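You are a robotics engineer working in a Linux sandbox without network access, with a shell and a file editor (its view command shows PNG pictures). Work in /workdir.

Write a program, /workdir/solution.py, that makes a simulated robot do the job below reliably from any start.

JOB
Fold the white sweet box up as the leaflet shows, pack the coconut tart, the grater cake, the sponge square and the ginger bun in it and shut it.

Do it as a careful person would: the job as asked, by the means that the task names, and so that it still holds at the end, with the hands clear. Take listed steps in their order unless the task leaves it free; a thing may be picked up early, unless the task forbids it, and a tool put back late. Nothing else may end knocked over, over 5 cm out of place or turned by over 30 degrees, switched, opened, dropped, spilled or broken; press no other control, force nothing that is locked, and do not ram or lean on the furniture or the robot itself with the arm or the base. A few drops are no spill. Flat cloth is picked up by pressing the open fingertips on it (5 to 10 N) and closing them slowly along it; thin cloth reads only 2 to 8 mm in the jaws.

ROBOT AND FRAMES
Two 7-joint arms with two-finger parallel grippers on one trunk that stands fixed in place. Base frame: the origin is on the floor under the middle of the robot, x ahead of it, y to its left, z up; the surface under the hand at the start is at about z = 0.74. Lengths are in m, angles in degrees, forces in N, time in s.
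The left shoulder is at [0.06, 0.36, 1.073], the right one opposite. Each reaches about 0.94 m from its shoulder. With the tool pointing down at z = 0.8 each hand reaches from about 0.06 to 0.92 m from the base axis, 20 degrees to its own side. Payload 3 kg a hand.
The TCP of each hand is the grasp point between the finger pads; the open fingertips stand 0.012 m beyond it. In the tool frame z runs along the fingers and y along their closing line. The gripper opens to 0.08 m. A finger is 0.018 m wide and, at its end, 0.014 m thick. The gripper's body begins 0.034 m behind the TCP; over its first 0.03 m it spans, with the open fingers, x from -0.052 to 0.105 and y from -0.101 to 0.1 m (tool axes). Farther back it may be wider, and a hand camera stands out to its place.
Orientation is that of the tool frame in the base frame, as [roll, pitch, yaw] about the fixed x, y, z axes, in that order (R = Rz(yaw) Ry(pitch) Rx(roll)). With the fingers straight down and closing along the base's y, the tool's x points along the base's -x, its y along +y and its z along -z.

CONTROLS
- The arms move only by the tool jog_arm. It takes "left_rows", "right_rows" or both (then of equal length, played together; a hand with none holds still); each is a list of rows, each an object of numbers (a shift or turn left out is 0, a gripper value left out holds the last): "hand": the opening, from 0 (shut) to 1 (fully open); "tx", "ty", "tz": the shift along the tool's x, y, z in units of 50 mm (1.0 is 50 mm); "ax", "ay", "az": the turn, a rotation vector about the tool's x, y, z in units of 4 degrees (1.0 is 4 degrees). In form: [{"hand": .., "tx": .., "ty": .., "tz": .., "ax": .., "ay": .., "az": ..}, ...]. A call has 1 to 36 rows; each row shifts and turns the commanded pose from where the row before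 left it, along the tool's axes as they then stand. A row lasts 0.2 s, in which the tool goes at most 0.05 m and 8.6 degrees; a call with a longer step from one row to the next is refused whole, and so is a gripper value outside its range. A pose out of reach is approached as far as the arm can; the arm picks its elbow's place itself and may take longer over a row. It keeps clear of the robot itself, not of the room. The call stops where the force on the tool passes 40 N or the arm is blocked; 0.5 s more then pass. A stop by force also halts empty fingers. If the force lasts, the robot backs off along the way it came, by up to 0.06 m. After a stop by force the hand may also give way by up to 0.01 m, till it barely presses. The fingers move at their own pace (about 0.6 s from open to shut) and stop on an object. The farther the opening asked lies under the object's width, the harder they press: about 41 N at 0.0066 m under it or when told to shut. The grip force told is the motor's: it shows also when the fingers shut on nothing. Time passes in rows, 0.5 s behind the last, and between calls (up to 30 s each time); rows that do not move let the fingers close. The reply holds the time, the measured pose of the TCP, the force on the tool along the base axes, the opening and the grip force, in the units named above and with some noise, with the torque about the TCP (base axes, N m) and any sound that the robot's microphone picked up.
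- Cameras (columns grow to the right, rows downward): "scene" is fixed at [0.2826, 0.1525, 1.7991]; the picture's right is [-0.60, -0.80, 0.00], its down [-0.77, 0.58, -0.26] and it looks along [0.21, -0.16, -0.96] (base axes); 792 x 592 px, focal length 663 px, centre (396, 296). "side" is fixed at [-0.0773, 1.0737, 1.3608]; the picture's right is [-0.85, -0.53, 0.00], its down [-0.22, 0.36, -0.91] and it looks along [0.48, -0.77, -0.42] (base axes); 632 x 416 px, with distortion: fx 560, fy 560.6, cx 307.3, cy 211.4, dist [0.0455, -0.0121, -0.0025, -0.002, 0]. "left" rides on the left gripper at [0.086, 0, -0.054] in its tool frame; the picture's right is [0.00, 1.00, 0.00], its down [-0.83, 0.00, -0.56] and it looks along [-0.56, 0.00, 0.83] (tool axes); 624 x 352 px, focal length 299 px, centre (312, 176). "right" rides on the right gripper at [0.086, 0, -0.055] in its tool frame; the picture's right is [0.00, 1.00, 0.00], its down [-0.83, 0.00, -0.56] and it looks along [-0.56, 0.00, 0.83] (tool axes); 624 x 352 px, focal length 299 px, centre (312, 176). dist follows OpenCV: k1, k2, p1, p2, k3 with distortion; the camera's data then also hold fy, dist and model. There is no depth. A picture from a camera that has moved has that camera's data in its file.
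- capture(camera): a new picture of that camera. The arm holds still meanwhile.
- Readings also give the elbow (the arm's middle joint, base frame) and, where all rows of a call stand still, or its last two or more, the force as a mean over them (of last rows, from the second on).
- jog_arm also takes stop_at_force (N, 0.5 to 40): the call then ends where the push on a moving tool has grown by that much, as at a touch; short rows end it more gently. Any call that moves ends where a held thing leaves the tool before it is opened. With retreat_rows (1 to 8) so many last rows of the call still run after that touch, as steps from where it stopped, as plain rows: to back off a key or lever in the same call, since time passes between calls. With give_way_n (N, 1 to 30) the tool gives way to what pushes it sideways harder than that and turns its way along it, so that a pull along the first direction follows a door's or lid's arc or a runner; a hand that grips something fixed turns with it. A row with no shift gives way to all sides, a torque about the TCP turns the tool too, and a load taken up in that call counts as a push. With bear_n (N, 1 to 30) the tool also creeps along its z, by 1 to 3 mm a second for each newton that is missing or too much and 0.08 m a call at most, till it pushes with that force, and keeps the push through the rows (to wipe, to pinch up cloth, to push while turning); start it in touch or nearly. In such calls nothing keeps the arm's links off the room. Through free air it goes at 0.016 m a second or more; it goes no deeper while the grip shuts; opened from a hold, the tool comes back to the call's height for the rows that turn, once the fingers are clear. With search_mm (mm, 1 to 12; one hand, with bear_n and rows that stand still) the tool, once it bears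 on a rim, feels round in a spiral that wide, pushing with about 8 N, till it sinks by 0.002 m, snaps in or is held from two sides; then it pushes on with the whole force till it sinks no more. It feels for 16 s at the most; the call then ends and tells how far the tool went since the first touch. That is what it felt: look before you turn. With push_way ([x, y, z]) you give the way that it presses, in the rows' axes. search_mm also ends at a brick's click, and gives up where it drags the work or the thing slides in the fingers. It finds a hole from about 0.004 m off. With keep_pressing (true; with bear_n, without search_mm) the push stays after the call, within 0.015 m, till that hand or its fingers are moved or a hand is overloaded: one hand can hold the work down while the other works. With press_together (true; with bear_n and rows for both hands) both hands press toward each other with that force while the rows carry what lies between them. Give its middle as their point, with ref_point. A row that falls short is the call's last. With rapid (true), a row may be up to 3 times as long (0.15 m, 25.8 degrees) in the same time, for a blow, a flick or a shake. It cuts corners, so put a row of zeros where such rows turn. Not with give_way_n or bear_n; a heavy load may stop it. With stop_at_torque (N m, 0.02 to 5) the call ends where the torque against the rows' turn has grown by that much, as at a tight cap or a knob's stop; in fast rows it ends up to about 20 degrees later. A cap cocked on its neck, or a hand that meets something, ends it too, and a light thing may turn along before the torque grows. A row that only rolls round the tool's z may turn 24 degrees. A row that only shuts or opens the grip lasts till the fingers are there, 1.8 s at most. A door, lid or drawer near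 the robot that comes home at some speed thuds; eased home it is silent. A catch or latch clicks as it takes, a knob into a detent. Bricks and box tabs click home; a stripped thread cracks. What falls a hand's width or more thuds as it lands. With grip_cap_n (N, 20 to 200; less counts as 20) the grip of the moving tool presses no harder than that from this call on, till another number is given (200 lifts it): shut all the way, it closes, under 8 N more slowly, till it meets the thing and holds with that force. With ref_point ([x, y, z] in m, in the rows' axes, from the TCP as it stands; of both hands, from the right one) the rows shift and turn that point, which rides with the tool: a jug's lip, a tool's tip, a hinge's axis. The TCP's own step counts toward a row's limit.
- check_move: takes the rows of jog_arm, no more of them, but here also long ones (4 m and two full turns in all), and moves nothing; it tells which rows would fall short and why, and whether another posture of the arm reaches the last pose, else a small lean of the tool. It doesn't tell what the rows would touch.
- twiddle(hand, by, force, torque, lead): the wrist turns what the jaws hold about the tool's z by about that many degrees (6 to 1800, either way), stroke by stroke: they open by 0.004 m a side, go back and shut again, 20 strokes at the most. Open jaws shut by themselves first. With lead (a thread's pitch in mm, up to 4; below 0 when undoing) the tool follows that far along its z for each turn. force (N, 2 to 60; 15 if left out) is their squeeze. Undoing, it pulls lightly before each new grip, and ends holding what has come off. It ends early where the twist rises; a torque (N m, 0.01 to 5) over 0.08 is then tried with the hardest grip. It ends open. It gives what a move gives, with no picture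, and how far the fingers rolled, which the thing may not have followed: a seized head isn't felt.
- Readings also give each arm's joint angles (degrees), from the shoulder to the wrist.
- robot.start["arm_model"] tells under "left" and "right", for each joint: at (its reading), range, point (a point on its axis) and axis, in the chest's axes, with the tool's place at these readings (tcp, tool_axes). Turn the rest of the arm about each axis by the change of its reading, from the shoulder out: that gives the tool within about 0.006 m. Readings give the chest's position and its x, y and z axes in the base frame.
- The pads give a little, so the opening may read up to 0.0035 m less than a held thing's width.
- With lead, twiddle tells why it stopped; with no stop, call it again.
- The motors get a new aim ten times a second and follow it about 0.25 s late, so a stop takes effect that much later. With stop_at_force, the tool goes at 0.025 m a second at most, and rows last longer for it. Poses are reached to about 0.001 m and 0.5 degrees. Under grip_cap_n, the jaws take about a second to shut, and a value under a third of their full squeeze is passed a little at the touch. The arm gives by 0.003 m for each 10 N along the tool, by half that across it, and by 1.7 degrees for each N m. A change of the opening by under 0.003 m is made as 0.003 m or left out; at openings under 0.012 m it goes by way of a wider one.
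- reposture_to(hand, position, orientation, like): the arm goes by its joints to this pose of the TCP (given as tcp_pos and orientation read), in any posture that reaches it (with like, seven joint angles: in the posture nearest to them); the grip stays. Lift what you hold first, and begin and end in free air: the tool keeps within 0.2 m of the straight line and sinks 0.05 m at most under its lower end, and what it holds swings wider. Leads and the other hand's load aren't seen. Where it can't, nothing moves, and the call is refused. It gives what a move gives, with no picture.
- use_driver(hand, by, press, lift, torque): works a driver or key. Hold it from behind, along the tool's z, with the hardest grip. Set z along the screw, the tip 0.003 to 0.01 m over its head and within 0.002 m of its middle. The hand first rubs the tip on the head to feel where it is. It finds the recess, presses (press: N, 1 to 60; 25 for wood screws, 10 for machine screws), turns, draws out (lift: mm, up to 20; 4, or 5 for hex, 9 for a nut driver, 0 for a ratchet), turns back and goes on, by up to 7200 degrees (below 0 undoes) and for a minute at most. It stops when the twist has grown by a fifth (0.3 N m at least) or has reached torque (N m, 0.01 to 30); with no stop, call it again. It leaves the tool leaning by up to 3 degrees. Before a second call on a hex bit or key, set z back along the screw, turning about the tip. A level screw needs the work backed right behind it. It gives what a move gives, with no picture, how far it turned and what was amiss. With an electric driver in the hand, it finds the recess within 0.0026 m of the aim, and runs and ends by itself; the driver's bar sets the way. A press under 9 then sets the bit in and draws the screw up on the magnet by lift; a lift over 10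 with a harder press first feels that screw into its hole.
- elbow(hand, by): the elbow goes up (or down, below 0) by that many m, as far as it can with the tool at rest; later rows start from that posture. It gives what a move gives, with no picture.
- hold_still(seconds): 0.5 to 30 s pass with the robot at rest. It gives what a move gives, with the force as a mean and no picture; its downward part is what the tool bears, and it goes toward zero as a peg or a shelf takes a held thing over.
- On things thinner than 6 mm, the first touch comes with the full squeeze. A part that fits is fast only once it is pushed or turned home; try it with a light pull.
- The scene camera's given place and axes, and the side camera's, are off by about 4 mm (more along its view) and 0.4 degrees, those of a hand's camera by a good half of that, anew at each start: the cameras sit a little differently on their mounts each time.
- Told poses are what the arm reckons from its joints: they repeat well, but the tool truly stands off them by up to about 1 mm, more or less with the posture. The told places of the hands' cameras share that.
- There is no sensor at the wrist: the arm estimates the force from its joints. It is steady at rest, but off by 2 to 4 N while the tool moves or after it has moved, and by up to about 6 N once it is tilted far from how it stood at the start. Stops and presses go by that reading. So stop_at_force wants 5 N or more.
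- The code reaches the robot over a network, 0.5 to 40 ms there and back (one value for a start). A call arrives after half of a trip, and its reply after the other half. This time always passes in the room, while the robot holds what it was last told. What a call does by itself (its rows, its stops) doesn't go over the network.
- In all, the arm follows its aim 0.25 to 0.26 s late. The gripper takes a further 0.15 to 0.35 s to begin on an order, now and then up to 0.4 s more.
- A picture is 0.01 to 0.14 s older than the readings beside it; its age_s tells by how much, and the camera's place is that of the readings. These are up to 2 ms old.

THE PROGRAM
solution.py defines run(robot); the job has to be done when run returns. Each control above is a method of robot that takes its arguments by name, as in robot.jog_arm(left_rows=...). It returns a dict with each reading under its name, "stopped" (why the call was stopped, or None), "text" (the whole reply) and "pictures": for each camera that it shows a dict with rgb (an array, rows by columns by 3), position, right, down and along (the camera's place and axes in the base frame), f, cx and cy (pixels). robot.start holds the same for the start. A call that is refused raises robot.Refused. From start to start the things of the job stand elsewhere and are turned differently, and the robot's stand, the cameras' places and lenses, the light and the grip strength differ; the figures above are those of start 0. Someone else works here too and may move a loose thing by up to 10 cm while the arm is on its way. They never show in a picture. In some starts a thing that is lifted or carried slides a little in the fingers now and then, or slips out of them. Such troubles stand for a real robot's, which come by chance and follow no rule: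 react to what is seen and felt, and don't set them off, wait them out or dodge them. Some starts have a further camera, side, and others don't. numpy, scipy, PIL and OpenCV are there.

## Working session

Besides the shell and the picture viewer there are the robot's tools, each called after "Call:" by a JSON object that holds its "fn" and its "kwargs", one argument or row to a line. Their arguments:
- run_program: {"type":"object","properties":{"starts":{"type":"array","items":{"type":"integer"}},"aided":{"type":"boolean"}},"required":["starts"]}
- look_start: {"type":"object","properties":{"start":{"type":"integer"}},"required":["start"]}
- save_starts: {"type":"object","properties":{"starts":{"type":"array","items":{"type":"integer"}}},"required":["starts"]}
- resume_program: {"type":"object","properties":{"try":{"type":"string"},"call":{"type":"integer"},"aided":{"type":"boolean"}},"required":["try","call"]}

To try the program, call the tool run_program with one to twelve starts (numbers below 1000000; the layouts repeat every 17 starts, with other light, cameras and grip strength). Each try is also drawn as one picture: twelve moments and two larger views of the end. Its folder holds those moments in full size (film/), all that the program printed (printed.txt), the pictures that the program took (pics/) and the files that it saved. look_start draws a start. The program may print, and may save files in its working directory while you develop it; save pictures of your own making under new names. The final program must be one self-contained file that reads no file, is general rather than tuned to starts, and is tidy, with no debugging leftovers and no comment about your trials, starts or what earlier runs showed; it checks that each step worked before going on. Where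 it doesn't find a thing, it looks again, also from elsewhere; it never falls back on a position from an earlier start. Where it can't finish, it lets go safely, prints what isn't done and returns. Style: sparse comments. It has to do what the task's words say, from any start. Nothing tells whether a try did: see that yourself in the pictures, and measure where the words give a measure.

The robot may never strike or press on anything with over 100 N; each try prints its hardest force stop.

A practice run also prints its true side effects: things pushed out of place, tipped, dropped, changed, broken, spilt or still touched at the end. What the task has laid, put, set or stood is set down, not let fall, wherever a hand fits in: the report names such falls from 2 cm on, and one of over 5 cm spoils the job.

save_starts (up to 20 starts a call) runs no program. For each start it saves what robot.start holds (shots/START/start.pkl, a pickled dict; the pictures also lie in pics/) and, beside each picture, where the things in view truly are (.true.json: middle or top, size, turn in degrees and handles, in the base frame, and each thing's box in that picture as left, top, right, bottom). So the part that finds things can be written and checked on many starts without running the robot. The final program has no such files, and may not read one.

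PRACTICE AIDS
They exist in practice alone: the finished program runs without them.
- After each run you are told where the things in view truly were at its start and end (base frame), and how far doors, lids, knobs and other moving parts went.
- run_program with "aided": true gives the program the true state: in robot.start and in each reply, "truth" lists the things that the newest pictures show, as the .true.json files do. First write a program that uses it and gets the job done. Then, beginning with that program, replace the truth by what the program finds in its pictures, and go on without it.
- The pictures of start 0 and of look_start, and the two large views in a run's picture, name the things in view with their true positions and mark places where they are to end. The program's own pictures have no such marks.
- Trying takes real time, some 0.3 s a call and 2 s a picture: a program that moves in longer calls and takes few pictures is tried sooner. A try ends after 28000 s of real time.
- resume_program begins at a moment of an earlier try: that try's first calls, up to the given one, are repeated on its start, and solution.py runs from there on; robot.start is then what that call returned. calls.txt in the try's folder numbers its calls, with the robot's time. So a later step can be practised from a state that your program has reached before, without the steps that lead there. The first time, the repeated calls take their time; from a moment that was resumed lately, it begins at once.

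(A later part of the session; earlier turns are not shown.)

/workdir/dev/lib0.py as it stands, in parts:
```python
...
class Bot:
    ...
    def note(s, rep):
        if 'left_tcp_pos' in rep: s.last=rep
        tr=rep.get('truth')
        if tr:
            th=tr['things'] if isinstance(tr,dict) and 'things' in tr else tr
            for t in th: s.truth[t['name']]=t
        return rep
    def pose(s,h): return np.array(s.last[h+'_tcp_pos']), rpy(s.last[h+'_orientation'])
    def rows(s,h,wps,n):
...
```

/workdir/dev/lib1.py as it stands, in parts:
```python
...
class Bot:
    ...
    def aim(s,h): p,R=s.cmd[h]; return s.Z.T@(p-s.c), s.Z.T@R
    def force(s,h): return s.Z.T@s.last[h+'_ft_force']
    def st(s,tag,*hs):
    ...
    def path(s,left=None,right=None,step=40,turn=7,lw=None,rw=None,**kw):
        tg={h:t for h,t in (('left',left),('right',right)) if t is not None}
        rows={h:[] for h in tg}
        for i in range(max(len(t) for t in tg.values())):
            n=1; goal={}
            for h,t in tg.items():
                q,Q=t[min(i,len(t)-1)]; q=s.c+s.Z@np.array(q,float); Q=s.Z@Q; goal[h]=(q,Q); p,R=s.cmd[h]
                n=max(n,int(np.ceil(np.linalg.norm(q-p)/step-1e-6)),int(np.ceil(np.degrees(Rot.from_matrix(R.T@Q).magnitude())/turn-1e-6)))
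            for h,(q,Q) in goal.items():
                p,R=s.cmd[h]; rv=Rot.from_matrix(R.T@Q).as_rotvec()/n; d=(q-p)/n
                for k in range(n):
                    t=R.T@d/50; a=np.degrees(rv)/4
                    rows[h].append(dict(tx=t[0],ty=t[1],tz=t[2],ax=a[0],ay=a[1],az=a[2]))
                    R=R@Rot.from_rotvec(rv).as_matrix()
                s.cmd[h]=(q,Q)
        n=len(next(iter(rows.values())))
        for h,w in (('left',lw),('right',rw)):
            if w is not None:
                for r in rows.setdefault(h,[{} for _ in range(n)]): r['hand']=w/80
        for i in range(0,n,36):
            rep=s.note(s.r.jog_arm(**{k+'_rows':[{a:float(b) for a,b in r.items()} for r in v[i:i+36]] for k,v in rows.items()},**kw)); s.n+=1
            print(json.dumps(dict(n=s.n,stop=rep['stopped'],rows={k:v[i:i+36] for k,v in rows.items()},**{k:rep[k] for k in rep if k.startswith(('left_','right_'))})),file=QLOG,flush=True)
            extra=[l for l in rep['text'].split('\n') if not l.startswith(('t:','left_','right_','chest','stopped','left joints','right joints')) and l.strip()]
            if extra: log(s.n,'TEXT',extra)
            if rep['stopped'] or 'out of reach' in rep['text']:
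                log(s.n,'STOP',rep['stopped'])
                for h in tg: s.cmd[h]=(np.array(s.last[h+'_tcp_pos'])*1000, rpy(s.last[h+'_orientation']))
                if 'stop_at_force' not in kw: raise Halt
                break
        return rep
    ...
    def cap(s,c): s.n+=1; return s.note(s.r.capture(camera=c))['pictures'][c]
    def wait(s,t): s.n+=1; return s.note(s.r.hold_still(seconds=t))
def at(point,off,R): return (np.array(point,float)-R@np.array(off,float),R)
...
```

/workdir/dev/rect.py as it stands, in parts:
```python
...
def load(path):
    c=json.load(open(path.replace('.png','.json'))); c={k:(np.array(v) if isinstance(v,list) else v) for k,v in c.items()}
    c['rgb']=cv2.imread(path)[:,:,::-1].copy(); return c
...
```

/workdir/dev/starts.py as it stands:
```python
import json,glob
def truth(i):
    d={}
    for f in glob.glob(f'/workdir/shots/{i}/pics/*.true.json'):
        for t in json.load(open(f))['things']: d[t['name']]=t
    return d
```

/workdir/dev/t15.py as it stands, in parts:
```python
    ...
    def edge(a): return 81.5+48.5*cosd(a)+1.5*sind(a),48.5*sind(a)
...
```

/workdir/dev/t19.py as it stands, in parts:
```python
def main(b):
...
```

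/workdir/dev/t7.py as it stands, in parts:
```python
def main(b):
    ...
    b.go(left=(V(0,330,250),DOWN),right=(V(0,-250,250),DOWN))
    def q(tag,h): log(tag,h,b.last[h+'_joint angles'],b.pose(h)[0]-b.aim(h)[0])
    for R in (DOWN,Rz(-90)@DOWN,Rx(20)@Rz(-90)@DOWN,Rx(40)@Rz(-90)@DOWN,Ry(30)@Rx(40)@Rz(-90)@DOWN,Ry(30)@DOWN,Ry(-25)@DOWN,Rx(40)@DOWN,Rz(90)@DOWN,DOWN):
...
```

```bash
mkdir -p /workdir/dev/old; cd /workdir/dev; mv t*.py lib0.py old/ ; cat > core.py <<'E'
"""Fold the sweet box, pack the four sweets and shut it.

Lengths are in mm, angles in degrees. Poses are (point, axes) pairs in the work frame: its origin is
on the table under the middle of the box's base, u runs across the blank, v toward the lid.
"""
import cv2
import numpy as np
from scipy.spatial.transform import Rotation

HANDS = ('left', 'right')
OTHER = {'left': 'right', 'right': 'left'}


class Trouble(Exception):
    """A step did not go as planned."""


def V(*a):
    return np.array(a, float)


def sind(a):
    return np.sin(np.radians(a))


def cosd(a):
    return np.cos(np.radians(a))


def Rx(a):
    return Rotation.from_euler('x', a, degrees=True).as_matrix()


def Ry(a):
    return Rotation.from_euler('y', a, degrees=True).as_matrix()


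def Rz(a):
    return Rotation.from_euler('z', a, degrees=True).as_matrix()


def tool(yaw, lean=0.0, roll=0.0):
    """Fingers down, closing along yaw + 90; the hand leans toward yaw, then rolls about the fingers."""
    return Rz(yaw) @ Ry(lean) @ np.diag([-1.0, 1.0, -1.0]) @ Rz(roll)


def at(point, offset, R):
    """The pose that puts the tool's point `offset` on `point`."""
    return V(*point) - R @ V(*offset), R


def moved(pose, du=0.0, dv=0.0, dz=0.0):
    return pose[0] + V(du, dv, dz), pose[1]


def between(a, b, n):
    turn = Rotation.from_matrix(a[1].T @ b[1]).as_rotvec()
    return [(a[0] + (b[0] - a[0]) * t, a[1] @ Rotation.from_rotvec(turn * t).as_matrix())
            for t in np.arange(1, n + 1) / n]


def pieces(a, b, step, turn):
    angle = np.degrees(Rotation.from_matrix(a[1].T @ b[1]).magnitude())
    return max(1, int(np.ceil(max(np.linalg.norm(b[0] - a[0]) / step, angle / turn) - 1e-6)))


# ---------------------------------------------------------------- arm model (the left arm mirrors the right)

LINKS = [(0, 0, 0), (0, 0, -90), (0, 316, 90), (82.5, 0, 90), (-82.5, 384, -90), (0, 0, 90), (88, 0, 90)]
SIGN = V(1, 1, 1, -1, 1, -1, 1)
ZERO = V(0, 0, 0, 0, 0, 180, 45)
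LOW = V(-164, -99, -164, 6, -164, -33, -209)
HIGH = V(164, 99, 164, 174, 164, 179, 119)
SHOULDER = V(60, -360, 1073)
MIRROR = {'left': V(1, -1, 1), 'right': V(1, 1, 1)}
FLANGE = np.block([[Rz(135) @ np.diag([1, 1, 1]), V(0, 0, 207)[:, None]], [V(0, 0, 0, 1)]])
PARK = V(-35, -5, 0, 125, 0, 55, -35)
CAPSULES = [(1, (0, 0, -70), (0, 0, 70), 62), (1, (0, 0, 0), (0, -190, 0), 60), (2, (0, 0, -120), (0, 0, -70), 58),
            (2, (0, 0, -70), (82, 55, 0), 56), (3, (0, 0, -58), (0, 0, 58), 56), (3, (0, 0, 55), (-82, 75, 0), 56),
            (4, (0, 0, -300), (0, 0, -220), 57), (4, (0, 15, -215), (0, 55, -150), 50),
            (4, (0, 70, -150), (0, 90, -20), 34), (4, (0, 45, 0), (0, 82, 0), 50), (5, (0, 0, -10), (0, 0, 15), 50),
            (5, (20, 0, 10), (88, 0, 5), 48), (5, (88, -25, 0), (88, 45, 0), 47), (6, (0, 0, 50), (0, 0, 75), 46),
            (6, (30, 30, 82), (58, 58, 82), 27), (7, (0, -75, -95), (0, 75, -95), 32),
            (7, (0, -78, -58), (0, 78, -58), 26), (7, (88, 0, -55), (30, 0, -88), 20),
            (7, (-38, 0, -58), (-38, 0, -75), 22), (7, (0, -40, -3), (0, 40, -3), 15)]
BALLS = np.array([(link, *(V(*a) + (V(*b) - a) * t), 1, r) for link, a, b, r in CAPSULES
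                  for t in np.linspace(0, 1, int(np.linalg.norm(V(*b) - a) / (0.8 * r)) + 2)])
BALL_LINK, BALL_R = BALLS[:, 0].astype(int), BALLS[:, 5]


def frames(q):
    t = np.radians(q * SIGN + ZERO)
    T = np.eye(4)
    T[:3, 3] = SHOULDER
    out = []
    for i, (a, d, twist) in enumerate(LINKS):
        c, s, ca, sa = np.cos(t[..., i]), np.sin(t[..., i]), cosd(twist), sind(twist)
        o = 0 * c
        A = np.stack([c, -s, o, o + a, s * ca, c * ca, o - sa, o - d * sa,
                      s * sa, c * sa, o + ca, o + d * ca, o, o, o, o + 1], -1)
        T = T @ A.reshape(*c.shape, 4, 4)
        out.append(T)
    return np.stack(out + [T @ FLANGE], -3)


def mirrored(hand, pose):
    m = MIRROR[hand]
    return pose[0] * m, pose[1] * np.outer(m, m)


def tool_pose(hand, q):
    T = frames(q)[7]
    return mirrored(hand, (T[:3, 3], T[:3, :3]))


def follow(hand, q, pose, rounds):
    """Least joint change from each posture in q to the pose, and how far each ends from it."""
    p, R = mirrored(hand, pose)
    for _ in range(rounds):
        F = frames(q)
        axes, tcp = F[:, :7, :3, 2] * SIGN[:, None], F[:, 7:, :3, 3]
        miss = np.hstack([(p - tcp[:, 0]) / 200,
                          Rotation.from_matrix(R @ F[:, 7, :3, :3].transpose(0, 2, 1)).as_rotvec()])
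        J = np.concatenate([np.cross(axes, tcp - F[:, :7, :3, 3]) / 200, axes], 2)
        dq = (J @ np.linalg.solve(J.transpose(0, 2, 1) @ J + 1e-4 * np.eye(6), miss[..., None]))[..., 0]
        dq *= np.minimum(1, 0.4 / (np.abs(dq).max(1, keepdims=True) + 1e-9))
        q = np.clip(q + np.degrees(dq), LOW, HIGH)
    return q, 200 * np.linalg.norm(miss, axis=1)


def balls(hand, q):
    F = frames(np.asarray(q, float))[..., BALL_LINK, :3, :]
    return np.einsum('...ij,...j->...i', F, BALLS[:, 1:5]) * MIRROR[hand]


def arm_gap(A, B):
    """Least distance between two arms, each given by its balls."""
    d = (A * A).sum(-1)[..., :, None] + (B * B).sum(-1)[..., None, :] - 2 * A @ np.swapaxes(B, -1, -2)
    return (np.sqrt(np.maximum(d, 0)) - BALL_R[:, None] - BALL_R).min((-1, -2))


def solid_gap(P, solids):
    """Least distance from an arm to blocks (centre, axes, half sizes) and to the robot's columns."""
    outer = BALL_LINK >= 4
    foot = np.stack([P[..., 0] - SHOULDER[0], np.abs(P[..., 1]) + SHOULDER[1],
                     np.maximum(P[..., 2] - SHOULDER[2], 0)], -1)
    gap = (np.linalg.norm(foot, axis=-1) - BALL_R - 85)[..., outer].min(-1)
    for centre, axes, half in solids:
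        d = np.abs((P - centre) @ axes) - half
        d = np.linalg.norm(np.maximum(d, 0), axis=-1) + np.minimum(d.max(-1), 0)
        gap = np.minimum(gap, (d - BALL_R).min(-1))
    return gap


class Plan:
    """One way for a hand to go through a list of poses; room is the least margin on the way."""

    def __init__(self, hand, key, poses, path, body, room, cost):
        self.hand, self.key, self.poses, self.path, self.body = hand, key, poses, path, body
        self.room, self.cost = room, cost


class Arms:
    """Moves the two arms in the work frame."""

    def __init__(self, robot):
        self.robot, self.last = robot, robot.start
        self.table = 740.0
        self.origin, self.axes = V(0, 0, self.table), np.eye(3)
        self.fixtures, self.clutter = [], []
        self.aim = {h: self.measured(h) for h in HANDS}

    def measured(self, hand):
        axes = Rotation.from_euler('xyz', self.last[hand + '_orientation'], degrees=True).as_matrix()
        return 1000 * V(*self.last[hand + '_tcp_pos']), axes

    def joints(self, hand):
        return V(*self.last[hand + '_joint angles'])

    def width(self, hand):
        return 1000 * self.last[hand + '_width']

    def force(self, hand):
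        return self.axes.T @ V(*self.last[hand + '_ft_force'])

    def world(self, pose):
        return self.origin + self.axes @ pose[0], self.axes @ pose[1]

    def local(self, pose):
        return self.axes.T @ (pose[0] - self.origin), self.axes.T @ pose[1]

    def pose(self, hand):
        return self.local(self.aim[hand])

    def lag(self, hand):
        """How far the tool is pushed off its aim."""
        return self.axes.T @ (self.measured(hand)[0] - self.aim[hand][0])

    def call(self, name, **arguments):
        try:
            reply = getattr(self.robot, name)(**arguments)
        except self.robot.Refused as refusal:
            raise Trouble(f'{name} was refused: {refusal}') from None
        if 'left_tcp_pos' in reply:
            self.last = reply
        return reply

    def wait(self, seconds):
        self.call('hold_still', seconds=seconds)

    def move(self, ways, step=40, turn=7, widths=None, **options):
        """Take each hand through its list of poses, in straight pieces."""
        ways = {h: [self.world(p) for p in way] for h, way in ways.items()}
        rows = {h: [] for h in ways}
        for i in range(max(map(len, ways.values()))):
            goal = {h: way[min(i, len(way) - 1)] for h, way in ways.items()}
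            n = max(pieces(self.aim[h], goal[h], step, turn) for h in ways)
            for h in ways:
                for p, R in between(self.aim[h], goal[h], n):
                    p0, R0 = self.aim[h]
                    row = np.r_[R0.T @ (p - p0) / 50, Rotation.from_matrix(R0.T @ R).as_rotvec(degrees=True) / 4]
                    rows[h].append(dict(zip(('tx', 'ty', 'tz', 'ax', 'ay', 'az'), map(float, row))))
                    self.aim[h] = p, R
        for h, width in (widths or {}).items():
            for row in rows[h]:
                row['hand'] = float(width) / 80
        for i in range(0, len(next(iter(rows.values()))), 36):
            try:
                reply = self.call('jog_arm', **{h + '_rows': r[i:i + 36] for h, r in rows.items()}, **options)
                fault = reply['stopped'] or ('out of reach' in reply['text'] and 'a pose was out of reach')
            except Trouble as trouble:
                fault = str(trouble)
            if fault:
                self.aim.update({h: self.measured(h) for h in ways})
                if 'stop_at_force' in options:
                    return fault
                raise Trouble(fault)
        return None

    def go(self, hand, *poses, width=None, **options):
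        return self.move({hand: poses}, widths=None if width is None else {hand: width}, **options)

    def shift(self, hand, du=0.0, dv=0.0, dz=0.0, **options):
        return self.go(hand, moved(self.pose(hand), du, dv, dz), **options)

    def grip(self, hand, width, **options):
        return self.go(hand, self.pose(hand), width=width, **options)

    def plans(self, hand, variants):
        """All workable postures for each variant, a list of poses under some key; earlier ones are preferred."""
        found = []
        for rank, (key, poses) in enumerate(variants.items()):
            way = [self.world(p) for p in poses]
            x, y, _ = way[0][0] * MIRROR[hand] - SHOULDER
            seeds = [(np.degrees(np.arctan2(y, x)) - 0.7 * swivel, 35, swivel, 100, 0, 50, roll)
                     for swivel in (-75, -50, -25, 0, 25, 50, 75) for roll in (-160, -45, 70)]
            q, miss = follow(hand, np.vstack([seeds, self.joints(hand)]), way[0], 22)
            q = q[miss < 1]
            q = q[np.unique(np.round(q / 8), axis=0, return_index=True)[1]]
            if not len(q):
                continue
            path, worst = [q], np.zeros(len(q))
            for a, b in zip(way, way[1:]):
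                for pose in between(a, b, pieces(a, b, 70, 20)):
                    q, miss = follow(hand, q, pose, 4)
                    path.append(q)
                    worst = np.maximum(worst, miss)
            path = np.stack(path, 1)
            body = balls(hand, path)
            slack = np.minimum(np.minimum(path - LOW, HIGH - path).min(-1), path[..., 3] - 28)
            low = (body[..., 2] - BALL_R)[..., BALL_LINK < 7].min(-1) - self.table - 50
            room = np.minimum.reduce([4 * (slack - 2), low, 2 * solid_gap(body, self.fixtures)]).min(1)
            change = np.abs(path[:, 0] - self.joints(hand)) @ V(1, 1, 1, 1, 1, 1, 0.4)
            cost = 2 * rank + 0.03 * change + 0.04 * np.abs(path[:, 0, [2, 4]]).sum(1)
            found += [Plan(hand, key, poses, *f) for f, w in zip(zip(path, body, room, cost), worst) if w < 1]
        return found

    @staticmethod
    def merit(room, cost):
        return min(room, 40) - cost

    def choose(self, variants, hands=HANDS, busy=False):
        """The best plan for a job of one hand; with busy, the other hand has to stay where it is."""
        best, top = None, -np.inf
        for hand in hands:
            other = OTHER[hand]
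            there = balls(other, self.joints(other) if busy else PARK)
            for plan in self.plans(hand, variants):
                plan.room = min(plan.room, arm_gap(plan.body, there).min() - 10)
                if plan.room > 0 and self.merit(plan.room, plan.cost) > top:
                    best, top = plan, self.merit(plan.room, plan.cost)
        if best is None:
            raise Trouble('no posture reaches the work')
        return best

    def choose_pair(self, holder, holds, variants):
        """The best plans for one hand that holds the work and the other that works on it."""
        works = [p for p in self.plans(OTHER[holder], variants) if p.room > 0]
        best, top = None, -np.inf
        for hold in sorted(self.plans(holder, holds), key=lambda p: -self.merit(p.room, p.cost)):
            for work in works:
                room, cost = min(hold.room, work.room), hold.cost + work.cost
                if room > 0 and self.merit(room, cost) > top:
                    room = min(room, arm_gap(work.body, hold.body[-1]).min() - 10)
                    if room > 0 and self.merit(room, cost) > top:
                        best, top = (hold, work), self.merit(room, cost)
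                        hold.shared = work.shared = room
        if best is None:
            raise Trouble('no two postures reach the work together')
        return best

    def route(self, hand, goal):
        """Postures to pass on the way to goal, and the least clearance."""
        start, other = self.joints(hand), balls(OTHER[hand], self.joints(OTHER[hand]))
        t = np.linspace(0, 1, 13)[:, None]

        def offset(q, dy, dz):
            p, R = tool_pose(hand, q)
            return follow(hand, q[None], (p + V(0, -dy, dz) * MIRROR[hand], R), 8)[0][0]

        def clearance(way):
            P = balls(hand, np.vstack([a + (b - a) * t for a, b in zip(way, way[1:])]))
            gaps = arm_gap(P, other) - 10, solid_gap(P, self.fixtures + self.clutter)
            return min(g.min() + max(0, 25 - min(g[0], g[-1])) for g in gaps)

        ways = [[], [offset((start + goal) / 2, 0, 100)], [offset(start, 0, 120), offset(goal, 0, 120)],
                [offset(start, 150, 30), offset(goal, 150, 30)], [PARK],
                [offset(start, 0, 150), PARK, offset(goal, 0, 150)], [offset(start, 150, 80), PARK, offset(goal, 150, 80)]]
        rated = [(way + [goal], clearance([start] + way + [goal])) for way in ways]
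        return max(rated, key=lambda r: min(r[1], 20) - len(r[0]))

    def travel(self, hand, goal, pose=None):
        """Go through free air to a posture, and to the pose that goes with it."""
        way, clearance = self.route(hand, goal)
        if clearance < 0:
            raise Trouble('no clear way for the arm')
        for q in way:
            start = self.joints(hand)
            n = int(np.abs((q - start) * V(1, 1, 1, 1, 1, 1, 0.3)).max() // 70) + 1
            for k in range(1, n + 1):
                like = start + (q - start) * k / n
                p, R = self.world(pose) if pose and q is goal and k == n else tool_pose(hand, like)
                try:
                    reply = self.call('reposture_to', hand=hand, position=(p / 1000).tolist(), like=like.tolist(),
                                      orientation=Rotation.from_matrix(R).as_euler('xyz', degrees=True).tolist())
                finally:
                    self.aim[hand] = self.measured(hand)
                if reply['stopped']:
                    raise Trouble(reply['stopped'])
                self.aim[hand] = p, R

    def park(self, hand):
        if np.abs(self.joints(hand) - PARK).max() > 5:
            self.travel(hand, PARK)

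    def start(self, plan, busy=False):
        """Bring the hand to the plan's first pose, with the other hand out of its way unless that is busy."""
        other = OTHER[plan.hand]
        if not busy and (arm_gap(plan.body, balls(other, self.joints(other))).min() < 60
                         or self.route(plan.hand, plan.path[0])[1] < 20):
            self.park(other)
        self.travel(plan.hand, plan.path[0], plan.poses[0])
        return plan.hand
E
cat > dbg.py <<'E'

np.set_printoptions(suppress=True, precision=1, linewidth=200)
LOG=open('log.txt','w')
def log(*a): print(*a,file=LOG,flush=True)
SHORT={'right side':'RS','left side':'LS','right back ear':'RB','left back ear':'LB','right front ear':'RF','left front ear':'LF','front wall':'FW','wall top':'WT','inner wall':'IW','back wall':'BW','lid':'LID','lid flap':'FL','right lid wing':'RW','left lid wing':'LW'}
class Debug:
    truth={}; seen=set(); n=0; verbose=False
    def note(s,rep):
        if rep.get('truth'):
            s.seen=set()
            for t in rep['truth']: s.truth[t['name']]=t; s.seen.add(t['name'])
    def call(s,name,**kw):
        try: rep=super().call(name,**kw)
        except Trouble as t: log(s.n,'REFUSED',t); raise
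        s.n+=1; s.note(rep)
        extra=[l for l in rep['text'].split('\n') if l.strip() and not l.startswith(('t:','left_','right_','chest','stopped','left joints','right joints','picture','stops so far'))]
        if name=='capture': extra=[]
        if extra or rep['stopped']: log(s.n,name,'TEXT',extra,'STOP',rep['stopped'])
        if name=='reposture_to':
            d=np.abs(s.joints(kw['hand'])-kw['like']).max()
            if d>3 or s.verbose: log(s.n,'repost',kw['hand'],rep['t'],s.joints(kw['hand']),V(*kw['like']))
        return rep
    def ang(s,k): return s.truth['white sweet box '+{v:k for k,v in SHORT.items()}[k]]['now']
    def true_frame(s):
        B=s.truth['white sweet box']; x,y=np.array(B['centre'][:2])*1000; yaw=B['yaw']; ys=[]
        for a,b_,off in (('left side','right side',0),('front wall','back wall',-90)):
            a,b_='white sweet box '+a,'white sweet box '+b_
            if a in s.seen and b_ in s.seen:
                d=np.array(s.truth[b_]['pivot'])-s.truth[a]['pivot']; ys.append(np.degrees(np.arctan2(d[1],d[0]))+off)
        return x,y,np.mean([yaw]+[q for q in ys if abs(q-yaw)<1])
    def frame(s,f=None):
        x,y,yaw=f or s.true_frame(); s.origin=V(x,y,740); s.axes=Rz(yaw)
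    def st(s,tag,*hs):
        B=s.truth.get('white sweet box')
        bx='' if B is None else f"box{s.axes.T@(np.array(B['centre'])*1000-s.origin)} {B['yaw']:.0f} t{B['tilt']}"
        log(s.n,tag,*[f"{h[0]}{s.local(s.measured(h))[0]} e{s.lag(h)} F{s.force(h)} w{s.width(h):.1f}/{s.last[h+'_grip_force']:.0f}" for h in hs],' '.join(f"{SHORT[k[16:]]}{'' if k in s.seen else '?'}={t['now']:.0f}" for k,t in s.truth.items() if 'now' in t and abs(t['now'])>1.4),bx)
    def cap(s,c): return s.call('capture',camera=c)['pictures'][c]
    def start(s,plan,busy=False):
        log(s.n,'plan',plan.hand,plan.key,'room %.0f/%.0f'%(plan.room,getattr(plan,'shared',99)),plan.path[0].round())
        return super().start(plan,busy)
class Bot(Debug,Arms): pass
def run(robot):
    b=Bot(robot); b.note(robot.start)
    try: main(b)
    except Trouble as t:
        log('TROUBLE',t); b.st('halt','left','right')
E
cd /workdir; python - <<'E'
import sys,pickle,time; sys.path.insert(0,'dev')
from core import *
np.set_printoptions(suppress=True, precision=1, linewidth=200)
s=pickle.load(open('shots/3/start.pkl','rb'))
class R: start=s
a=Arms(R)
for h in HANDS:
    p,Q=tool_pose(h,a.joints(h)); print(p-a.aim[h][0],np.abs(Q-a.aim[h][1]).max(), tool_pose(h,PARK)[0])
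a.origin=V(500,208,740); a.axes=Rz(-7)
t=time.time(); P=a.choose({0:[(V(100,0,100),tool(-90)),(V(100,0,10),tool(-90))],1:[(V(100,0,100),tool(90)),(V(100,0,10),tool(90))]}); print(time.time()-t,P.hand,P.key,P.room,P.cost,P.path)
t=time.time(); print(a.route('left',P.path[0]),time.time()-t)
E
```

```text
[ 0.1  0.6 -0.4] 0.00261917645837748 [ 497.6  666.4 1075.9]
[-0.   0.3 -0. ] 0.0010627259195667685 [ 497.6 -666.4 1075.9]
0.10972118377685547 left 0 45.99999999999966 3.526663929562841 [[ 16.8  23.7   0.2 124.4  -0.1  31.9 -80. ]
 [ 16.8  29.6   0.1 123.4  -0.1  27.  -80. ]
 [ 16.8  36.    0.1 121.5  -0.2  22.5 -79.9]]
([array([ 16.8,  23.7,   0.2, 124.4,  -0.1,  31.9, -80. ])], np.float64(248.1557712870673)) 0.10284113883972168
```

```bash
cd /workdir; cat > dev/steps.py <<'E'


# ---------------------------------------------------------------- folding

def foot(u, v, z, R, width=0):
    """The pose with the lowest corner of the fingertips at height z and their middle over (u, v)."""
    drop = 9 * abs(R[2, 0]) + (width / 2 + 14) * abs(R[2, 1])
    return at((u, v, z + drop), (0, 0, 12), R)


def holds(places, yaws, leans, width=0, z=3):
    """Ways to press the card down with the fingertips."""
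    return {(u, v, yaw, lean, roll): [moved(foot(u, v, z, tool(yaw, lean, roll), width), dz=dz) for dz in (75, 0)]
            for u, v in places for yaw in yaws for lean, roll in leans}


class Crease:
    """A crease on the table at (u, v), whose panel lies toward yaw when flat; roll turns the hand round."""

    def __init__(self, u, v, yaw, length, roll=0):
        self.point, self.axes, self.length, self.roll = V(u, v, 1.5), Rz(yaw), length, roll

    def pose(self, out, up, lean, across=0.0, depth=12.0):
        """The jaws close across the crease; (out, up) is where the point (across, depth) of the tool goes."""
        lean = Ry(lean)
        p = V(out, 0, up) - lean @ V(across, 0, -depth)
        return self.point + self.axes @ p, self.axes @ lean @ tool(-90, 0, self.roll)

    def pad(self, a, squeeze):
        """The outer pad of the open jaws on the panel's edge."""
        return self.pose(self.length * cosd(a) + 1.5 * sind(a) - squeeze, self.length * sind(a) - 1.5, 2.6, 40)

    def bite(self, a, lean, depth):
        """The panel's edge between the jaws."""
        slant = abs(90 - lean - a)
        r = self.length - (depth + 3 * sind(slant)) / cosd(slant) / 2
        return self.pose(r * cosd(a), r * sind(a), lean, 0, 12 - depth / 2)

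    def pinch(self, a, depth):
        return moved(self.bite(a, 90 - a, depth), dz=2)

    def tip(self, a, push):
        """The shut fingertips on the panel's edge."""
        return self.pose(self.length * cosd(a), self.length * sind(a) + 1.5 * abs(cosd(a)) - push, 0)


def span(a, b, step):
    return np.linspace(a, b, int(np.ceil(abs(b - a) / step)) + 1)[1:]


class Folder(Arms):
    def press(self, plan, depth=8, width=0, busy=False):
        hand = self.start(plan, busy)
        self.go(hand, moved(plan.poses[-1], dz=5), width=width)
        self.go(hand, moved(plan.poses[-1], dz=-depth), step=3)
        self.st('hold', hand)

    def unpress(self, hand, height=75):
        self.shift(hand, dz=16, step=5)
        self.shift(hand, dz=height - 8)

    def pad_lift(self, hand, crease, top=45):
        self.go(hand, moved(crease.pad(0, -4), dz=5), width=80)
        self.go(hand, crease.pad(0, -4), step=2)
        self.go(hand, crease.pad(0, 7), step=3)
        self.st('squeeze', *HANDS)
        self.go(hand, *[crease.pad(a, np.interp(a, (0, 15, 30, 45), (7, 6.5, 4, 2))) for a in span(0, top, 5)], step=6)
        self.wait(2)
        self.st('lift', *HANDS)
        self.go(hand, crease.pad(top - 10, 1), crease.pad(top - 20, 0), crease.pad(18, -6), step=8)
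        self.shift(hand, dz=60)

    @staticmethod
    def first_bite(crease, a):
        lean = min(22, a)
        return lean, min(11, (crease.length * sind(a) - 1.5 - 14 * sind(lean)) / cosd(lean))

    def flip(self, hand, crease, a):
        """Shut the jaws on a slightly raised panel and lift, so that it turns up between them."""
        lean, depth = self.first_bite(crease, a)
        self.go(hand, moved(crease.bite(a, lean, depth), dz=5), width=34)
        self.go(hand, crease.bite(a, lean, depth), step=3)
        self.grip(hand, 0)
        self.st('shut', hand)
        self.go(hand, *[moved(crease.bite(b, lean, depth), dz=1) for b in span(a, 90 - lean, 10)], step=6)
        self.st('flip', hand)
        return 90 - lean, depth

    def swing(self, hand, crease, depth, a, b):
        self.go(hand, *[crease.pinch(c, depth) for c in span(a, b, 5)], step=8, turn=5)
        self.st(f'swing{b}', hand)

    def overfold(self, hand, crease, a, top=148):
        self.go(hand, crease.tip(a, -3), width=0)
        self.go(hand, crease.tip(a, 3), step=3)
        self.st('on', hand)
        self.go(hand, *[crease.tip(b, 3) for b in span(a, 100, 5)], step=4)
        self.st('100', hand)
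        self.go(hand, *[crease.tip(b, 3) for b in span(100, top, 6)], step=5)
        self.wait(4)
        self.st('top', hand)
        self.go(hand, *[crease.tip(b, 2) for b in span(top, 90, 7)], crease.tip(90, -12), step=6)
        self.go(hand, crease.tip(90, -60))
        self.st('rel', hand)


def side(s, v, roll):
    return Crease(81.5 * s, v, 90 - 90 * s, 48.5, roll)
E
sed -i 's/class Bot(Debug,Arms)/class Bot(Debug,Folder)/' dev/dbg.py
cat > dev/t20.py <<'E'
def main(b):
    b.frame((500.2,208,-7.3)); b.fixtures=[(V(872,54,873),Rz(-83),V(210,96,133))]
    b.clutter=[(b.origin,b.axes,V(130,340,50))]
    LE=((35,0),(25,180))
    hold,work=b.choose_pair('right',holds([(-62,-15)],(225,250,270),LE),{r:[moved(c.pad(0,-6),dz=75),c.pad(0,7),c.pad(45,2)] for r in (0,180) for c in [side(1,5,r)]})
    b.press(hold); b.start(work,True); b.pad_lift('left',side(1,5,work.key)); b.unpress('right'); b.st('rel'); b.frame()
    a=b.ang('RS')
    def tilt(c,t): return moved(c.pinch(90,11),163*(cosd(t)-1),0,163*sind(t))
    hold,work=b.choose_pair('right',holds([(-100,-35)],(225,250,270),LE),{r:[moved(c.bite(a,20,11),dz=70),c.bite(a,20,11),c.pinch(90,11),tilt(c,46)] for r in (0,180) for c in [side(1,20,r)]})
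    c=side(1,20,work.key); b.start(work); a,e=b.flip('left',c,a); b.swing('left',c,e,a,90); b.frame()
    b.press(hold,busy=True)
    b.go('left',*[tilt(c,t) for t in span(0,46,8)],step=10); b.wait(3); b.st('tilt',*HANDS)
    b.go('left',*[tilt(c,t) for t in span(46,24,8)],step=15); b.shift('right',dz=30,step=6); b.shift('right',-30,-60,50)
    b.go('left',tilt(c,12),tilt(c,2),step=15); b.go('left',tilt(c,0),step=3); b.st('down','left'); b.park('right')
    b.swing('left',c,e,90,126); b.wait(4); b.swing('left',c,e,126,75); b.grip('left',30); b.shift('left',dz=60); b.st('rel'); b.frame()
    a=b.ang('LS')
    work=b.choose({r:[moved(c.bite(a,20,11),dz=70),c.bite(a,20,11),c.pinch(70,11),c.pinch(126,11)] for r in (0,180) for c in [side(-1,0,r)]})
    h=b.start(work); c=side(-1,0,work.key); a,e=b.flip(h,c,a); b.swing(h,c,e,a,126); b.wait(4); b.swing(h,c,e,126,75); b.grip(h,30); b.shift(h,dz=60); b.st('rel'); b.frame()
    for s,k in ((-1,'LS'),(1,'RS')):
        a=b.ang(k)
        work=b.choose({r:[c.tip(a,-60),c.tip(a,0),c.tip(150,0)] for r in (0,180) for c in [side(s,0,r)]})
        h=b.start(work); b.overfold(h,side(s,0,work.key),a); b.frame()
    b.cap('side')
E
cat > mk.sh <<'E'
#!/bin/sh
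cd /workdir; cat dev/core.py dev/steps.py dev/dbg.py dev/$1.py > solution.py
E
cat > lg.sh <<'E'
#!/bin/sh
cd /workdir; d=$(ls -d runs/* | tail -1); echo $d; cut -c1-${1:-220} $d/log.txt; grep -A12 Traceback $d/printed.txt | tail -12; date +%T
E
chmod +x mk.sh lg.sh; ./mk.sh t20
```

```text
(no output)
```

Call:
{"fn": "run_program", "kwargs": {
  "starts": [3],
  "aided": true
}}

```text
start 3: the program crashed; ended at 97 s after 47 calls; force stops 0; side effects: none; picture: runs/033_start3/film.png
truly, at the start (base frame, m): white sweet box middle [0.5, 0.208, 0.741], turned -7.0 degrees; coconut tart middle [0.635, -0.133, 0.762], turned 162.0 degrees; white sweet box inside top [0.501, 0.21, 0.743], turned -7.0 degrees; grater cake middle [0.609, -0.211, 0.762], turned 166.0 degrees; sponge square middle [0.583, -0.288, 0.762], turned 157.0 degrees; ginger bun middle [0.557, -0.366, 0.762], turned 162.0 degrees; cooling board middle [0.596, -0.249, 0.746], turned 162.0 degrees; white sweet box right side middle [0.606, 0.195, 0.741], turned to 0.0 degrees (shut 90.0, open 0.0); white sweet box right back ear middle [0.62, 0.304, 0.741], turned to 0.0 degrees (shut 90.0, open 0.0); white sweet box right front ear middle [0.592, 0.083, 0.741], turned to -0.0 degrees (shut 90.0, open 0.0); leaflet middle [0.872, 0.054, 0.873], turned -83.0 degrees; white sweet box back wall middle [0.514, 0.318, 0.741], turned to -0.0 degrees (shut 90.0, open 0.0); white sweet box front wall middle [0.486, 0.098, 0.741], turned to -0.0 degrees (shut 90.0, open 0.0); white sweet box wall top middle [0.483, 0.07, 0.741], turned to -0.0 degrees (shut 90.0, open 0.0); white sweet box right lid wing middle [0.623, 0.415, 0.741], turned to 0.0 degrees (shut 90.0, open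 0.0); white sweet box inner wall middle [0.48, 0.043, 0.741], turned to 0.0 degrees (shut 90.0, open 0.0)
truly, at the end (base frame, m): white sweet box middle [0.487, 0.212, 0.742], turned -7.0 degrees; coconut tart middle [0.635, -0.133, 0.762], turned 162.0 degrees; white sweet box inside top [0.488, 0.214, 0.743], turned -7.0 degrees; grater cake middle [0.609, -0.211, 0.762], turned 166.0 degrees; sponge square middle [0.583, -0.288, 0.762], turned 157.0 degrees; ginger bun middle [0.557, -0.366, 0.762], turned 162.0 degrees; white sweet box left side middle [0.382, 0.225, 0.742], turned to -0.0 degrees (shut 90.0, open 0.0); white sweet box left back ear middle [0.396, 0.335, 0.742], turned to 0.1 degrees (shut 90.0, open 0.0); white sweet box left front ear middle [0.368, 0.114, 0.742], turned to 0.1 degrees (shut 90.0, open 0.0); white sweet box front wall middle [0.473, 0.102, 0.742], turned to 0.4 degrees (shut 90.0, open 0.0); white sweet box back wall middle [0.501, 0.322, 0.742], turned to -0.0 degrees (shut 90.0, open 0.0); white sweet box wall top middle [0.47, 0.074, 0.742], turned to -0.0 degrees (shut 90.0, open 0.0); white sweet box inner wall middle [0.466, 0.047, 0.742], turned to -0.0 degrees (shut 90.0, open 0.0); white sweet box right side middle [0.593, 0.199, 0.744], turned to 6.5 degrees (shut 90.0, open 0.0); white sweet box left lid wing middle [0.42, 0.443, 0.742], turned to 0.3 degrees (shut 90.0, open 0.0); white sweet box right back ear middle [0.606, 0.309, 0.745], turned to 0.5 degrees (shut 90.0, open 0.0)
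truly, parts that move: white sweet box right side turns from 90 (shut) to 0 (open) degrees: 0 at the start, 0 to 7.7 on the way, 6.5 at the end; white sweet box right back ear turns from 90 (shut) to 0 (open) degrees: 0 at the start, -0.1 to 0.5 on the way, 0.5 at the end; white sweet box right front ear turns from 90 (shut) to 0 (open) degrees: -0 at the start, -0.1 to 0.3 on the way, 0.3 at the end; white sweet box back wall turns from 90 (shut) to 0 (open) degrees: -0 at the start, -0 to 0.4 on the way, -0 at the end; white sweet box front wall turns from 90 (shut) to 0 (open) degrees: -0 at the start, -0 to 0.4 on the way, 0.4 at the end; white sweet box wall top turns from 90 (shut) to 0 (open) degrees: -0 at the start, -0 to -0 on the way, -0 at the end; white sweet box right lid wing turns from 90 (shut) to 0 (open) degrees: 0 at the start, 0 to 0.2 on the way, 0.2 at the end; white sweet box inner wall turns from 90 (shut) to 0 (open) degrees: 0 at the start, 0 to 0 on the way, -0 at the end
Traceback (most recent call last):
  File "solution.py", line 515, in run
    try: main(b)
         ~~~~^^^
  File "solution.py", line 535, in main
    h=b.start(work); c=side(-1,0,work.key); a,e=b.flip(h,c,a); b.swing(h,c,e,a,126); b.wait(4); b.swing(h,c,e,126,75); b.grip(h,30); b.shift(h,dz=60); b.st('rel'); b.frame()
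                                                ~~~~~~^^^^^^^
  File "solution.py", line 444, in flip
    self.go(hand, moved(crease.bite(a, lean, depth), dz=5), width=34)
    ~~~~~~~^^^^^^^^^^^^^^^^^^^^^^^^^^^^^^^^^^^^^^^^^^^^^^^^^^^^^^^^^^
  File "solution.py", line 241, in go
    return self.move({hand: poses}, widths=None if width is None else {hand: width}, **options)
           ~~~~~~~~~^^^^^^^^^^^^^^^^^^^^^^^^^^^^^^^^^^^^^^^^^^^^^^^^^^^^^^^^^^^^^^^^^^^^^^^^^^^
  File "solution.py", line 219, in move
    for p, R in between(self.aim[h], goal[h], n):
                ~~~~~~~^^^^^^^^^^^^^^^^^^^^^^^^^
  File "solution.py", line 59, in between
    for t in np.arange(1, n + 1) / n]
             ~~~~~~~~~^^^^^^^^^^
numpy._core._exceptions._ArrayMemoryError: Unable to allocate 2.18 PiB for an array with shape (306210737872413,) and data type int64
```

```bash
cd /workdir; ./lg.sh
```

```text
runs/033_start3
0 plan right (-62, -15, 225, 25, 180) room 41/7 [ 73.  37. -17. 116.  -1.   6.  25.]
3 hold r[-66.  -18.4  17.3] e[-0.4  0.2  7.6] F[ 0.3 -3.6 17.4] w0.0/34  box[0.8 0.1 1. ] -7 t0
3 plan left 0 room 50/7 [ 16.  25.   1. 123.   0.  34. -81.]
7 squeeze l[87.8  5.9 15.5] e[4.2 0.9 1.7] F[13.3  2.6  0.1] w79.9/0 r[-67.9 -17.3  17.4] e[-2.3  1.3  7.7] F[-2.4 -1.7 17.3] w0.0/34 RS=2 box[-2.3  0.7  1. ] -7 t0
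9 lift l[75.7  5.2 48.6] e[0.2 0.2 0.5] F[ 1.7  1.9 -1.4] w79.9/0 r[-67.5 -16.8  17.4] e[-1.9  1.8  7.7] F[-1.1 -0.9 17.1] w0.0/34 RS=8 box[-1.4  1.8  1. ] -7 t0
13 rel RS=8 box[-0.3  1.   1. ] -7 t0
13 plan left 180 room 8/8 [  8.  36.   6. 103.  -1.  61.  98.]
21 shut l[119.   20.1  16.6] e[-0.6  0.1 -0.2] F[0.1 0.8 0.3] w0.0/31 RS=4 box[-13.3   1.4   3. ] -7 t1
22 flip l[88.8 20.1 59.8] e[-0.4  0.1  0.5] F[ 1.6  1.9 -0.5] w0.0/31 RS=6 box[-13.3   1.4   1. ] -7 t0
23 swing90 l[81.3 20.4 61.5] e[-0.2  0.4  0.7] F[ 2.6 -0.2 -1.6] w0.0/31 RS=6 box[-13.3   1.4   1. ] -7 t0
23 plan right (-100, -35, 225, 25, 180) room 41/8 [ 79.  33. -20. 123.  -3.   3.  29.]
26 repost right 50.0 [ 77.   16.  -26.1 148.5  -4.2  -7.   19.7] [ 76.4  16.1 -26.3 148.5  -7.4  -7.3  22.1]
29 hold r[-103.9  -37.9   17.1] e[-0.3  0.7  7.4] F[-0.4 -1.3 17.6] w0.0/34 RS=6 box[0. 0. 2.] -7 t0
31 tilt l[ 31.4  19.4 170.2] e[-0.3 -0.6 -0.1] F[ 3.1  1.3 -0.4] w0.0/31 r[-103.8  -37.7   17.1] e[-0.2  0.8  7.4] F[-0.6 -0.9 17.3] w0.0/34 RS=6 box[0. 0. 2.] -7 t0
36 down l[81.4 19.8 53.3] e[-0.1 -0.2  0.3] F[0.4 1.4 2.9] w0.0/31 RS=6 box[0. 0. 2.] -7 t0
39 swing126 l[47.3 20.4 50.5] e[-0.5  0.4  0.6] F[2.3 0.1 1.2] w0.0/31 RS=6 box[0. 0. 2.] -7 t0
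41 swing75 l[95.1 20.3 59.2] e[-1.2  0.3  0.3] F[1.6 1.2 0.6] w0.0/31 RS=6 box[0. 0. 2.] -7 t0
43 rel RS=6 box[0. 0. 2.] -7 t0
43 plan right 0 room 19/99 [ 69.  39.  -5. 104. -28.  35.   5.]
  File "<frozen runpy>", line 203, in _run_module_as_main
  File "<frozen runpy>", line 88, in _run_code
  File "solution.py", line 515, in run
    try: main(b)
         ~~~~^^^
  File "solution.py", line 535, in main
    h=b.start(work); c=side(-1,0,work.key); a,e=b.flip(h,c,a); b.swing(h,c,e,a,126); b.wait(4); b.swing(h,c,e,126,75); b.grip(h,30); b.shift(h,dz=60); b.st('rel'); b.frame()
                                                ~~~~~~^^^^^^^
  File "solution.py", line 444, in flip
    self.go(hand, moved(crease.bite(a, lean, depth), dz=5), width=34)
06:47:56
```

```bash
cd /workdir; cat > dev/off.py <<'E'
import sys,pickle,time,json; sys.path.insert(0,'/workdir/dev')
from starts import truth
exec(open('/workdir/dev/core.py').read()); exec(open('/workdir/dev/steps.py').read())
np.set_printoptions(suppress=True, precision=1, linewidth=200)
BOX=[(533,143,5),(382,224,-16),(517,191,50),(500,208,-7),(650,253,14),(615,233,-31),(603,341,6),(593,156,24),(594,172,26),(636,156,10),(635,219,5),(574,115,11),(570,195,19),(597,219,11),(564,172,41),(601,178,-2),(609,234,-19)]
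def slab(x,y,yaw):
    Z=Rz(yaw+90); return (V(x,y,873)+Z@V(-29+18,0,-9),Z@Ry(26.8),V(20,210,150))
def bot(i):
    class R: start=pickle.load(open(f'/workdir/shots/{i}/start.pkl','rb'))
    a=Folder(R); x,y,yaw=BOX[i]; a.origin=V(x,y,740); a.axes=Rz(yaw)
    L=truth(i).get('leaflet')
    if L: a.fixtures=[slab(L['centre'][0]*1000,L['centre'][1]*1000,L['yaw'])]
    return a
def pair(name,holder,hs,ws,idx=range(17)):
    out=[]
    for i in idx:
        try: h,w=bot(i).choose_pair(holder,hs,ws); out.append(f'{i}:{h.shared:.0f}{h.key[2:] if isinstance(h.key,tuple) else h.key}{w.key}'.replace(' ',''))
        except Trouble: out.append(f'{i}:--')
    print(name,' '.join(out),flush=True)
def single(name,ws,hands=HANDS):
    out=[]
    for i in range(17):
        try: p=bot(i).choose(ws,hands); out.append(f'{i}:{p.hand[0]}{p.room:.0f}/{p.key}'.replace(' ',''))
        except Trouble: out.append(f'{i}:--')
    print(name,' '.join(out),flush=True)
E
cat > /tmp/a.py <<'E'
exec(open('/workdir/dev/off.py').read())
LE=((42,0),(27,180))
ws={r:[moved(c.pad(0,-6),dz=60),c.pad(0,4),c.pad(42,2)] for r in (0,180) for c in [side(1,5,r)]}
t=time.time()
pair('A','right',holds([(-66,-20)],(200,225,250,270),LE),ws); print(time.time()-t)
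def tilt(c,t): return moved(c.pinch(90,11),163*(cosd(t)-1),0,163*sind(t))
pair('C','right',holds([(-100,-40)],(200,225,250,270),LE),{r:[moved(c.bite(20,20,11),dz=70),c.bite(20,20,11),c.pinch(90,11),tilt(c,46)] for r in (0,180) for c in [side(1,30,r)]})
single('near',{r:[moved(c.bite(20,20,11),dz=70),c.bite(20,20,11),c.pinch(70,11),c.pinch(126,11)] for r in (0,180) for c in [side(-1,0,r)]})
single('far',{r:[moved(c.bite(20,20,11),dz=70),c.bite(20,20,11),c.pinch(70,11),c.pinch(126,11)] for r in (0,180) for c in [side(1,0,r)]})
E
python /tmp/a.py
```

```text
A 0:15(200,27,180)0 1:15(200,27,180)0 2:15(200,27,180)0 3:15(200,27,180)0 4:15(200,27,180)0 5:15(200,27,180)0 6:15(200,27,180)0 7:15(200,27,180)0 8:15(200,27,180)0 9:15(200,27,180)0 10:15(200,27,180)0 11:15(200,27,180)0 12:15(200,27,180)0 13:15(200,27,180)0 14:15(200,27,180)0 15:15(200,27,180)0 16:15(200,27,180)0
8.121671438217163
C 0:39(200,27,180)180 1:39(200,27,180)180 2:33(200,27,180)0 3:39(200,27,180)180 4:39(200,27,180)180 5:39(200,27,180)180 6:39(200,27,180)180 7:-- 8:33(200,27,180)0 9:39(200,27,180)180 10:39(200,27,180)180 11:39(200,27,180)180 12:33(200,27,180)0 13:39(200,27,180)180 14:33(200,27,180)0 15:39(200,27,180)180 16:39(200,27,180)180
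near 0:r33/180 1:-- 2:l33/0 3:r33/180 4:l33/0 5:l33/0 6:l29/0 7:l33/0 8:l33/0 9:l33/0 10:l33/0 11:r33/180 12:l33/0 13:l33/0 14:l33/0 15:l33/0 16:l33/0
far 0:l33/0 1:r33/180 2:l33/0 3:l33/0 4:l33/0 5:l33/0 6:l33/0 7:-- 8:l33/0 9:l33/0 10:l33/0 11:l33/0 12:l33/0 13:l33/0 14:l33/0 15:l33/0 16:l26/0
```

```bash
cd /workdir; python - <<'E'
s=open('dev/steps.py').read()
a=s.index("    def pad(self, a, squeeze):"); b=s.index("    def bite(")
s=s[:a]+'''    def pad(self, a, squeeze, below=0.0):
        """The outer pad of the open jaws on the panel's edge, reaching `below` under it."""
        return self.pose(self.length * cosd(a) + 1.5 * sind(a) - squeeze, self.length * sind(a) - 1.5 - below, 2.8, 35)

'''+s[b:]
a=s.index("    def pad_lift("); b=s.index("    @staticmethod\n    def first_bite")
s=s[:a]+'''    def pad_lift(self, hand, crease, rest, top):
        below = crease.length * sind(rest) + 1
        self.go(hand, moved(crease.pad(0, -4), dz=5), width=70)
        self.go(hand, crease.pad(0, -4, 1), step=2)
        self.go(hand, crease.pad(rest, 7, below), step=3)
        self.st('squeeze', *HANDS)
        for part in np.array_split(span(rest, top, 4), 2):
            self.go(hand, *[crease.pad(a, np.interp(a, (25, 45), (7, 5)), below) for a in part], step=5)
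            self.st('lift', *HANDS)
        self.wait(2)
        self.st('held', *HANDS)
        self.go(hand, crease.pad(top, 1, below), crease.pad(top * 0.7, 0, below), crease.pad(top * 0.4, -6, below - 2), step=6)
        self.shift(hand, dz=10)
        self.st('rel')

'''+s[b:]
open('dev/steps.py','w').write(s)
E
cat > dev/t20.py <<'E'
def main(b):
    b.frame((500.2,208,-7.3)); b.fixtures=[(V(872,54,873)+Rz(7)@V(-11,0,-9),Rz(7)@Ry(26.8),V(20,210,150))]
    b.clutter=[(b.origin,b.axes,V(130,340,50))]
    work=b.choose(holds([(0,40)],(0,180),((0,0),),80),['left']); b.press(work,3,80); p=b.pose('left')
    b.go('left',moved(p,-30),step=3); b.st('drag -30u','left')
    b.go('left',(p[0]+V(-30,0,0),Rz(10)@p[1]),step=3,turn=2); b.st('turn 10','left')
    b.go('left',moved(p,0,0,-3),step=3,turn=2); b.st('back deeper','left')
    b.unpress('left'); b.frame()
    LE=((27,180),(40,0))
    def tilt(c,t): return moved(c.pinch(90,11),163*(cosd(t)-1),0,163*sind(t))
    hold,work=b.choose_pair('right',holds([(-98,-15)],(200,225,250),LE),{r:[moved(c.pad(0,-6),dz=75),c.pad(0,7),c.pad(45,2),c.bite(20,20,11),c.pinch(90,11),tilt(c,46)] for r in (0,180) for c in [side(1,-5,r)]})
    b.park('left'); b.press(hold); b.start(work,True); c=side(1,-5,work.key)
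    b.pad_lift('left',c,0,22)
    for k in range(3):
        b.pad_lift('left',c,b.ang('RS'),45)
        if b.ang('RS')>14: break
    else: return
    b.shift('right',dz=14,step=5); b.shift('left',dz=30); b.frame(); a=b.ang('RS')
    a,e=b.flip('left',c,a); b.swing('left',c,e,a,90); b.frame()
    b.go('right',moved(hold.poses[-1],dz=5)); b.go('right',moved(hold.poses[-1],dz=-8),step=3)
    b.go('left',*[tilt(c,t) for t in span(0,46,8)],step=10); b.wait(3); b.st('tilt',*HANDS)
    b.go('left',*[tilt(c,t) for t in span(46,24,8)],step=15); b.shift('right',dz=30,step=6); b.shift('right',-30,-60,50)
    b.go('left',tilt(c,12),tilt(c,2),step=15); b.go('left',tilt(c,0),step=3); b.st('down','left'); b.park('right')
    b.swing('left',c,e,90,126); b.wait(4); b.swing('left',c,e,126,75); b.grip('left',30); b.shift('left',dz=60); b.st('rel'); b.frame()
    a=b.ang('LS')
    if a<10: return
    work=b.choose({r:[moved(c.bite(a,20,11),dz=70),c.bite(a,20,11),c.pinch(70,11),c.pinch(126,11)] for r in (0,180) for c in [side(-1,0,r)]})
    h=b.start(work); c=side(-1,0,work.key); a,e=b.flip(h,c,a); b.swing(h,c,e,a,126); b.wait(4); b.swing(h,c,e,126,75); b.grip(h,30); b.shift(h,dz=60); b.st('rel'); b.frame()
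    for s,k in ((-1,'LS'),(1,'RS')):
        a=b.ang(k)
        work=b.choose({r:[c.tip(a,-60),c.tip(a,0),c.tip(150,0)] for r in (0,180) for c in [side(s,0,r)]})
        h=b.start(work); b.overfold(h,side(s,0,work.key),a); b.frame()
    b.cap('side')
E
./mk.sh t20
```

```text
(no output)
```

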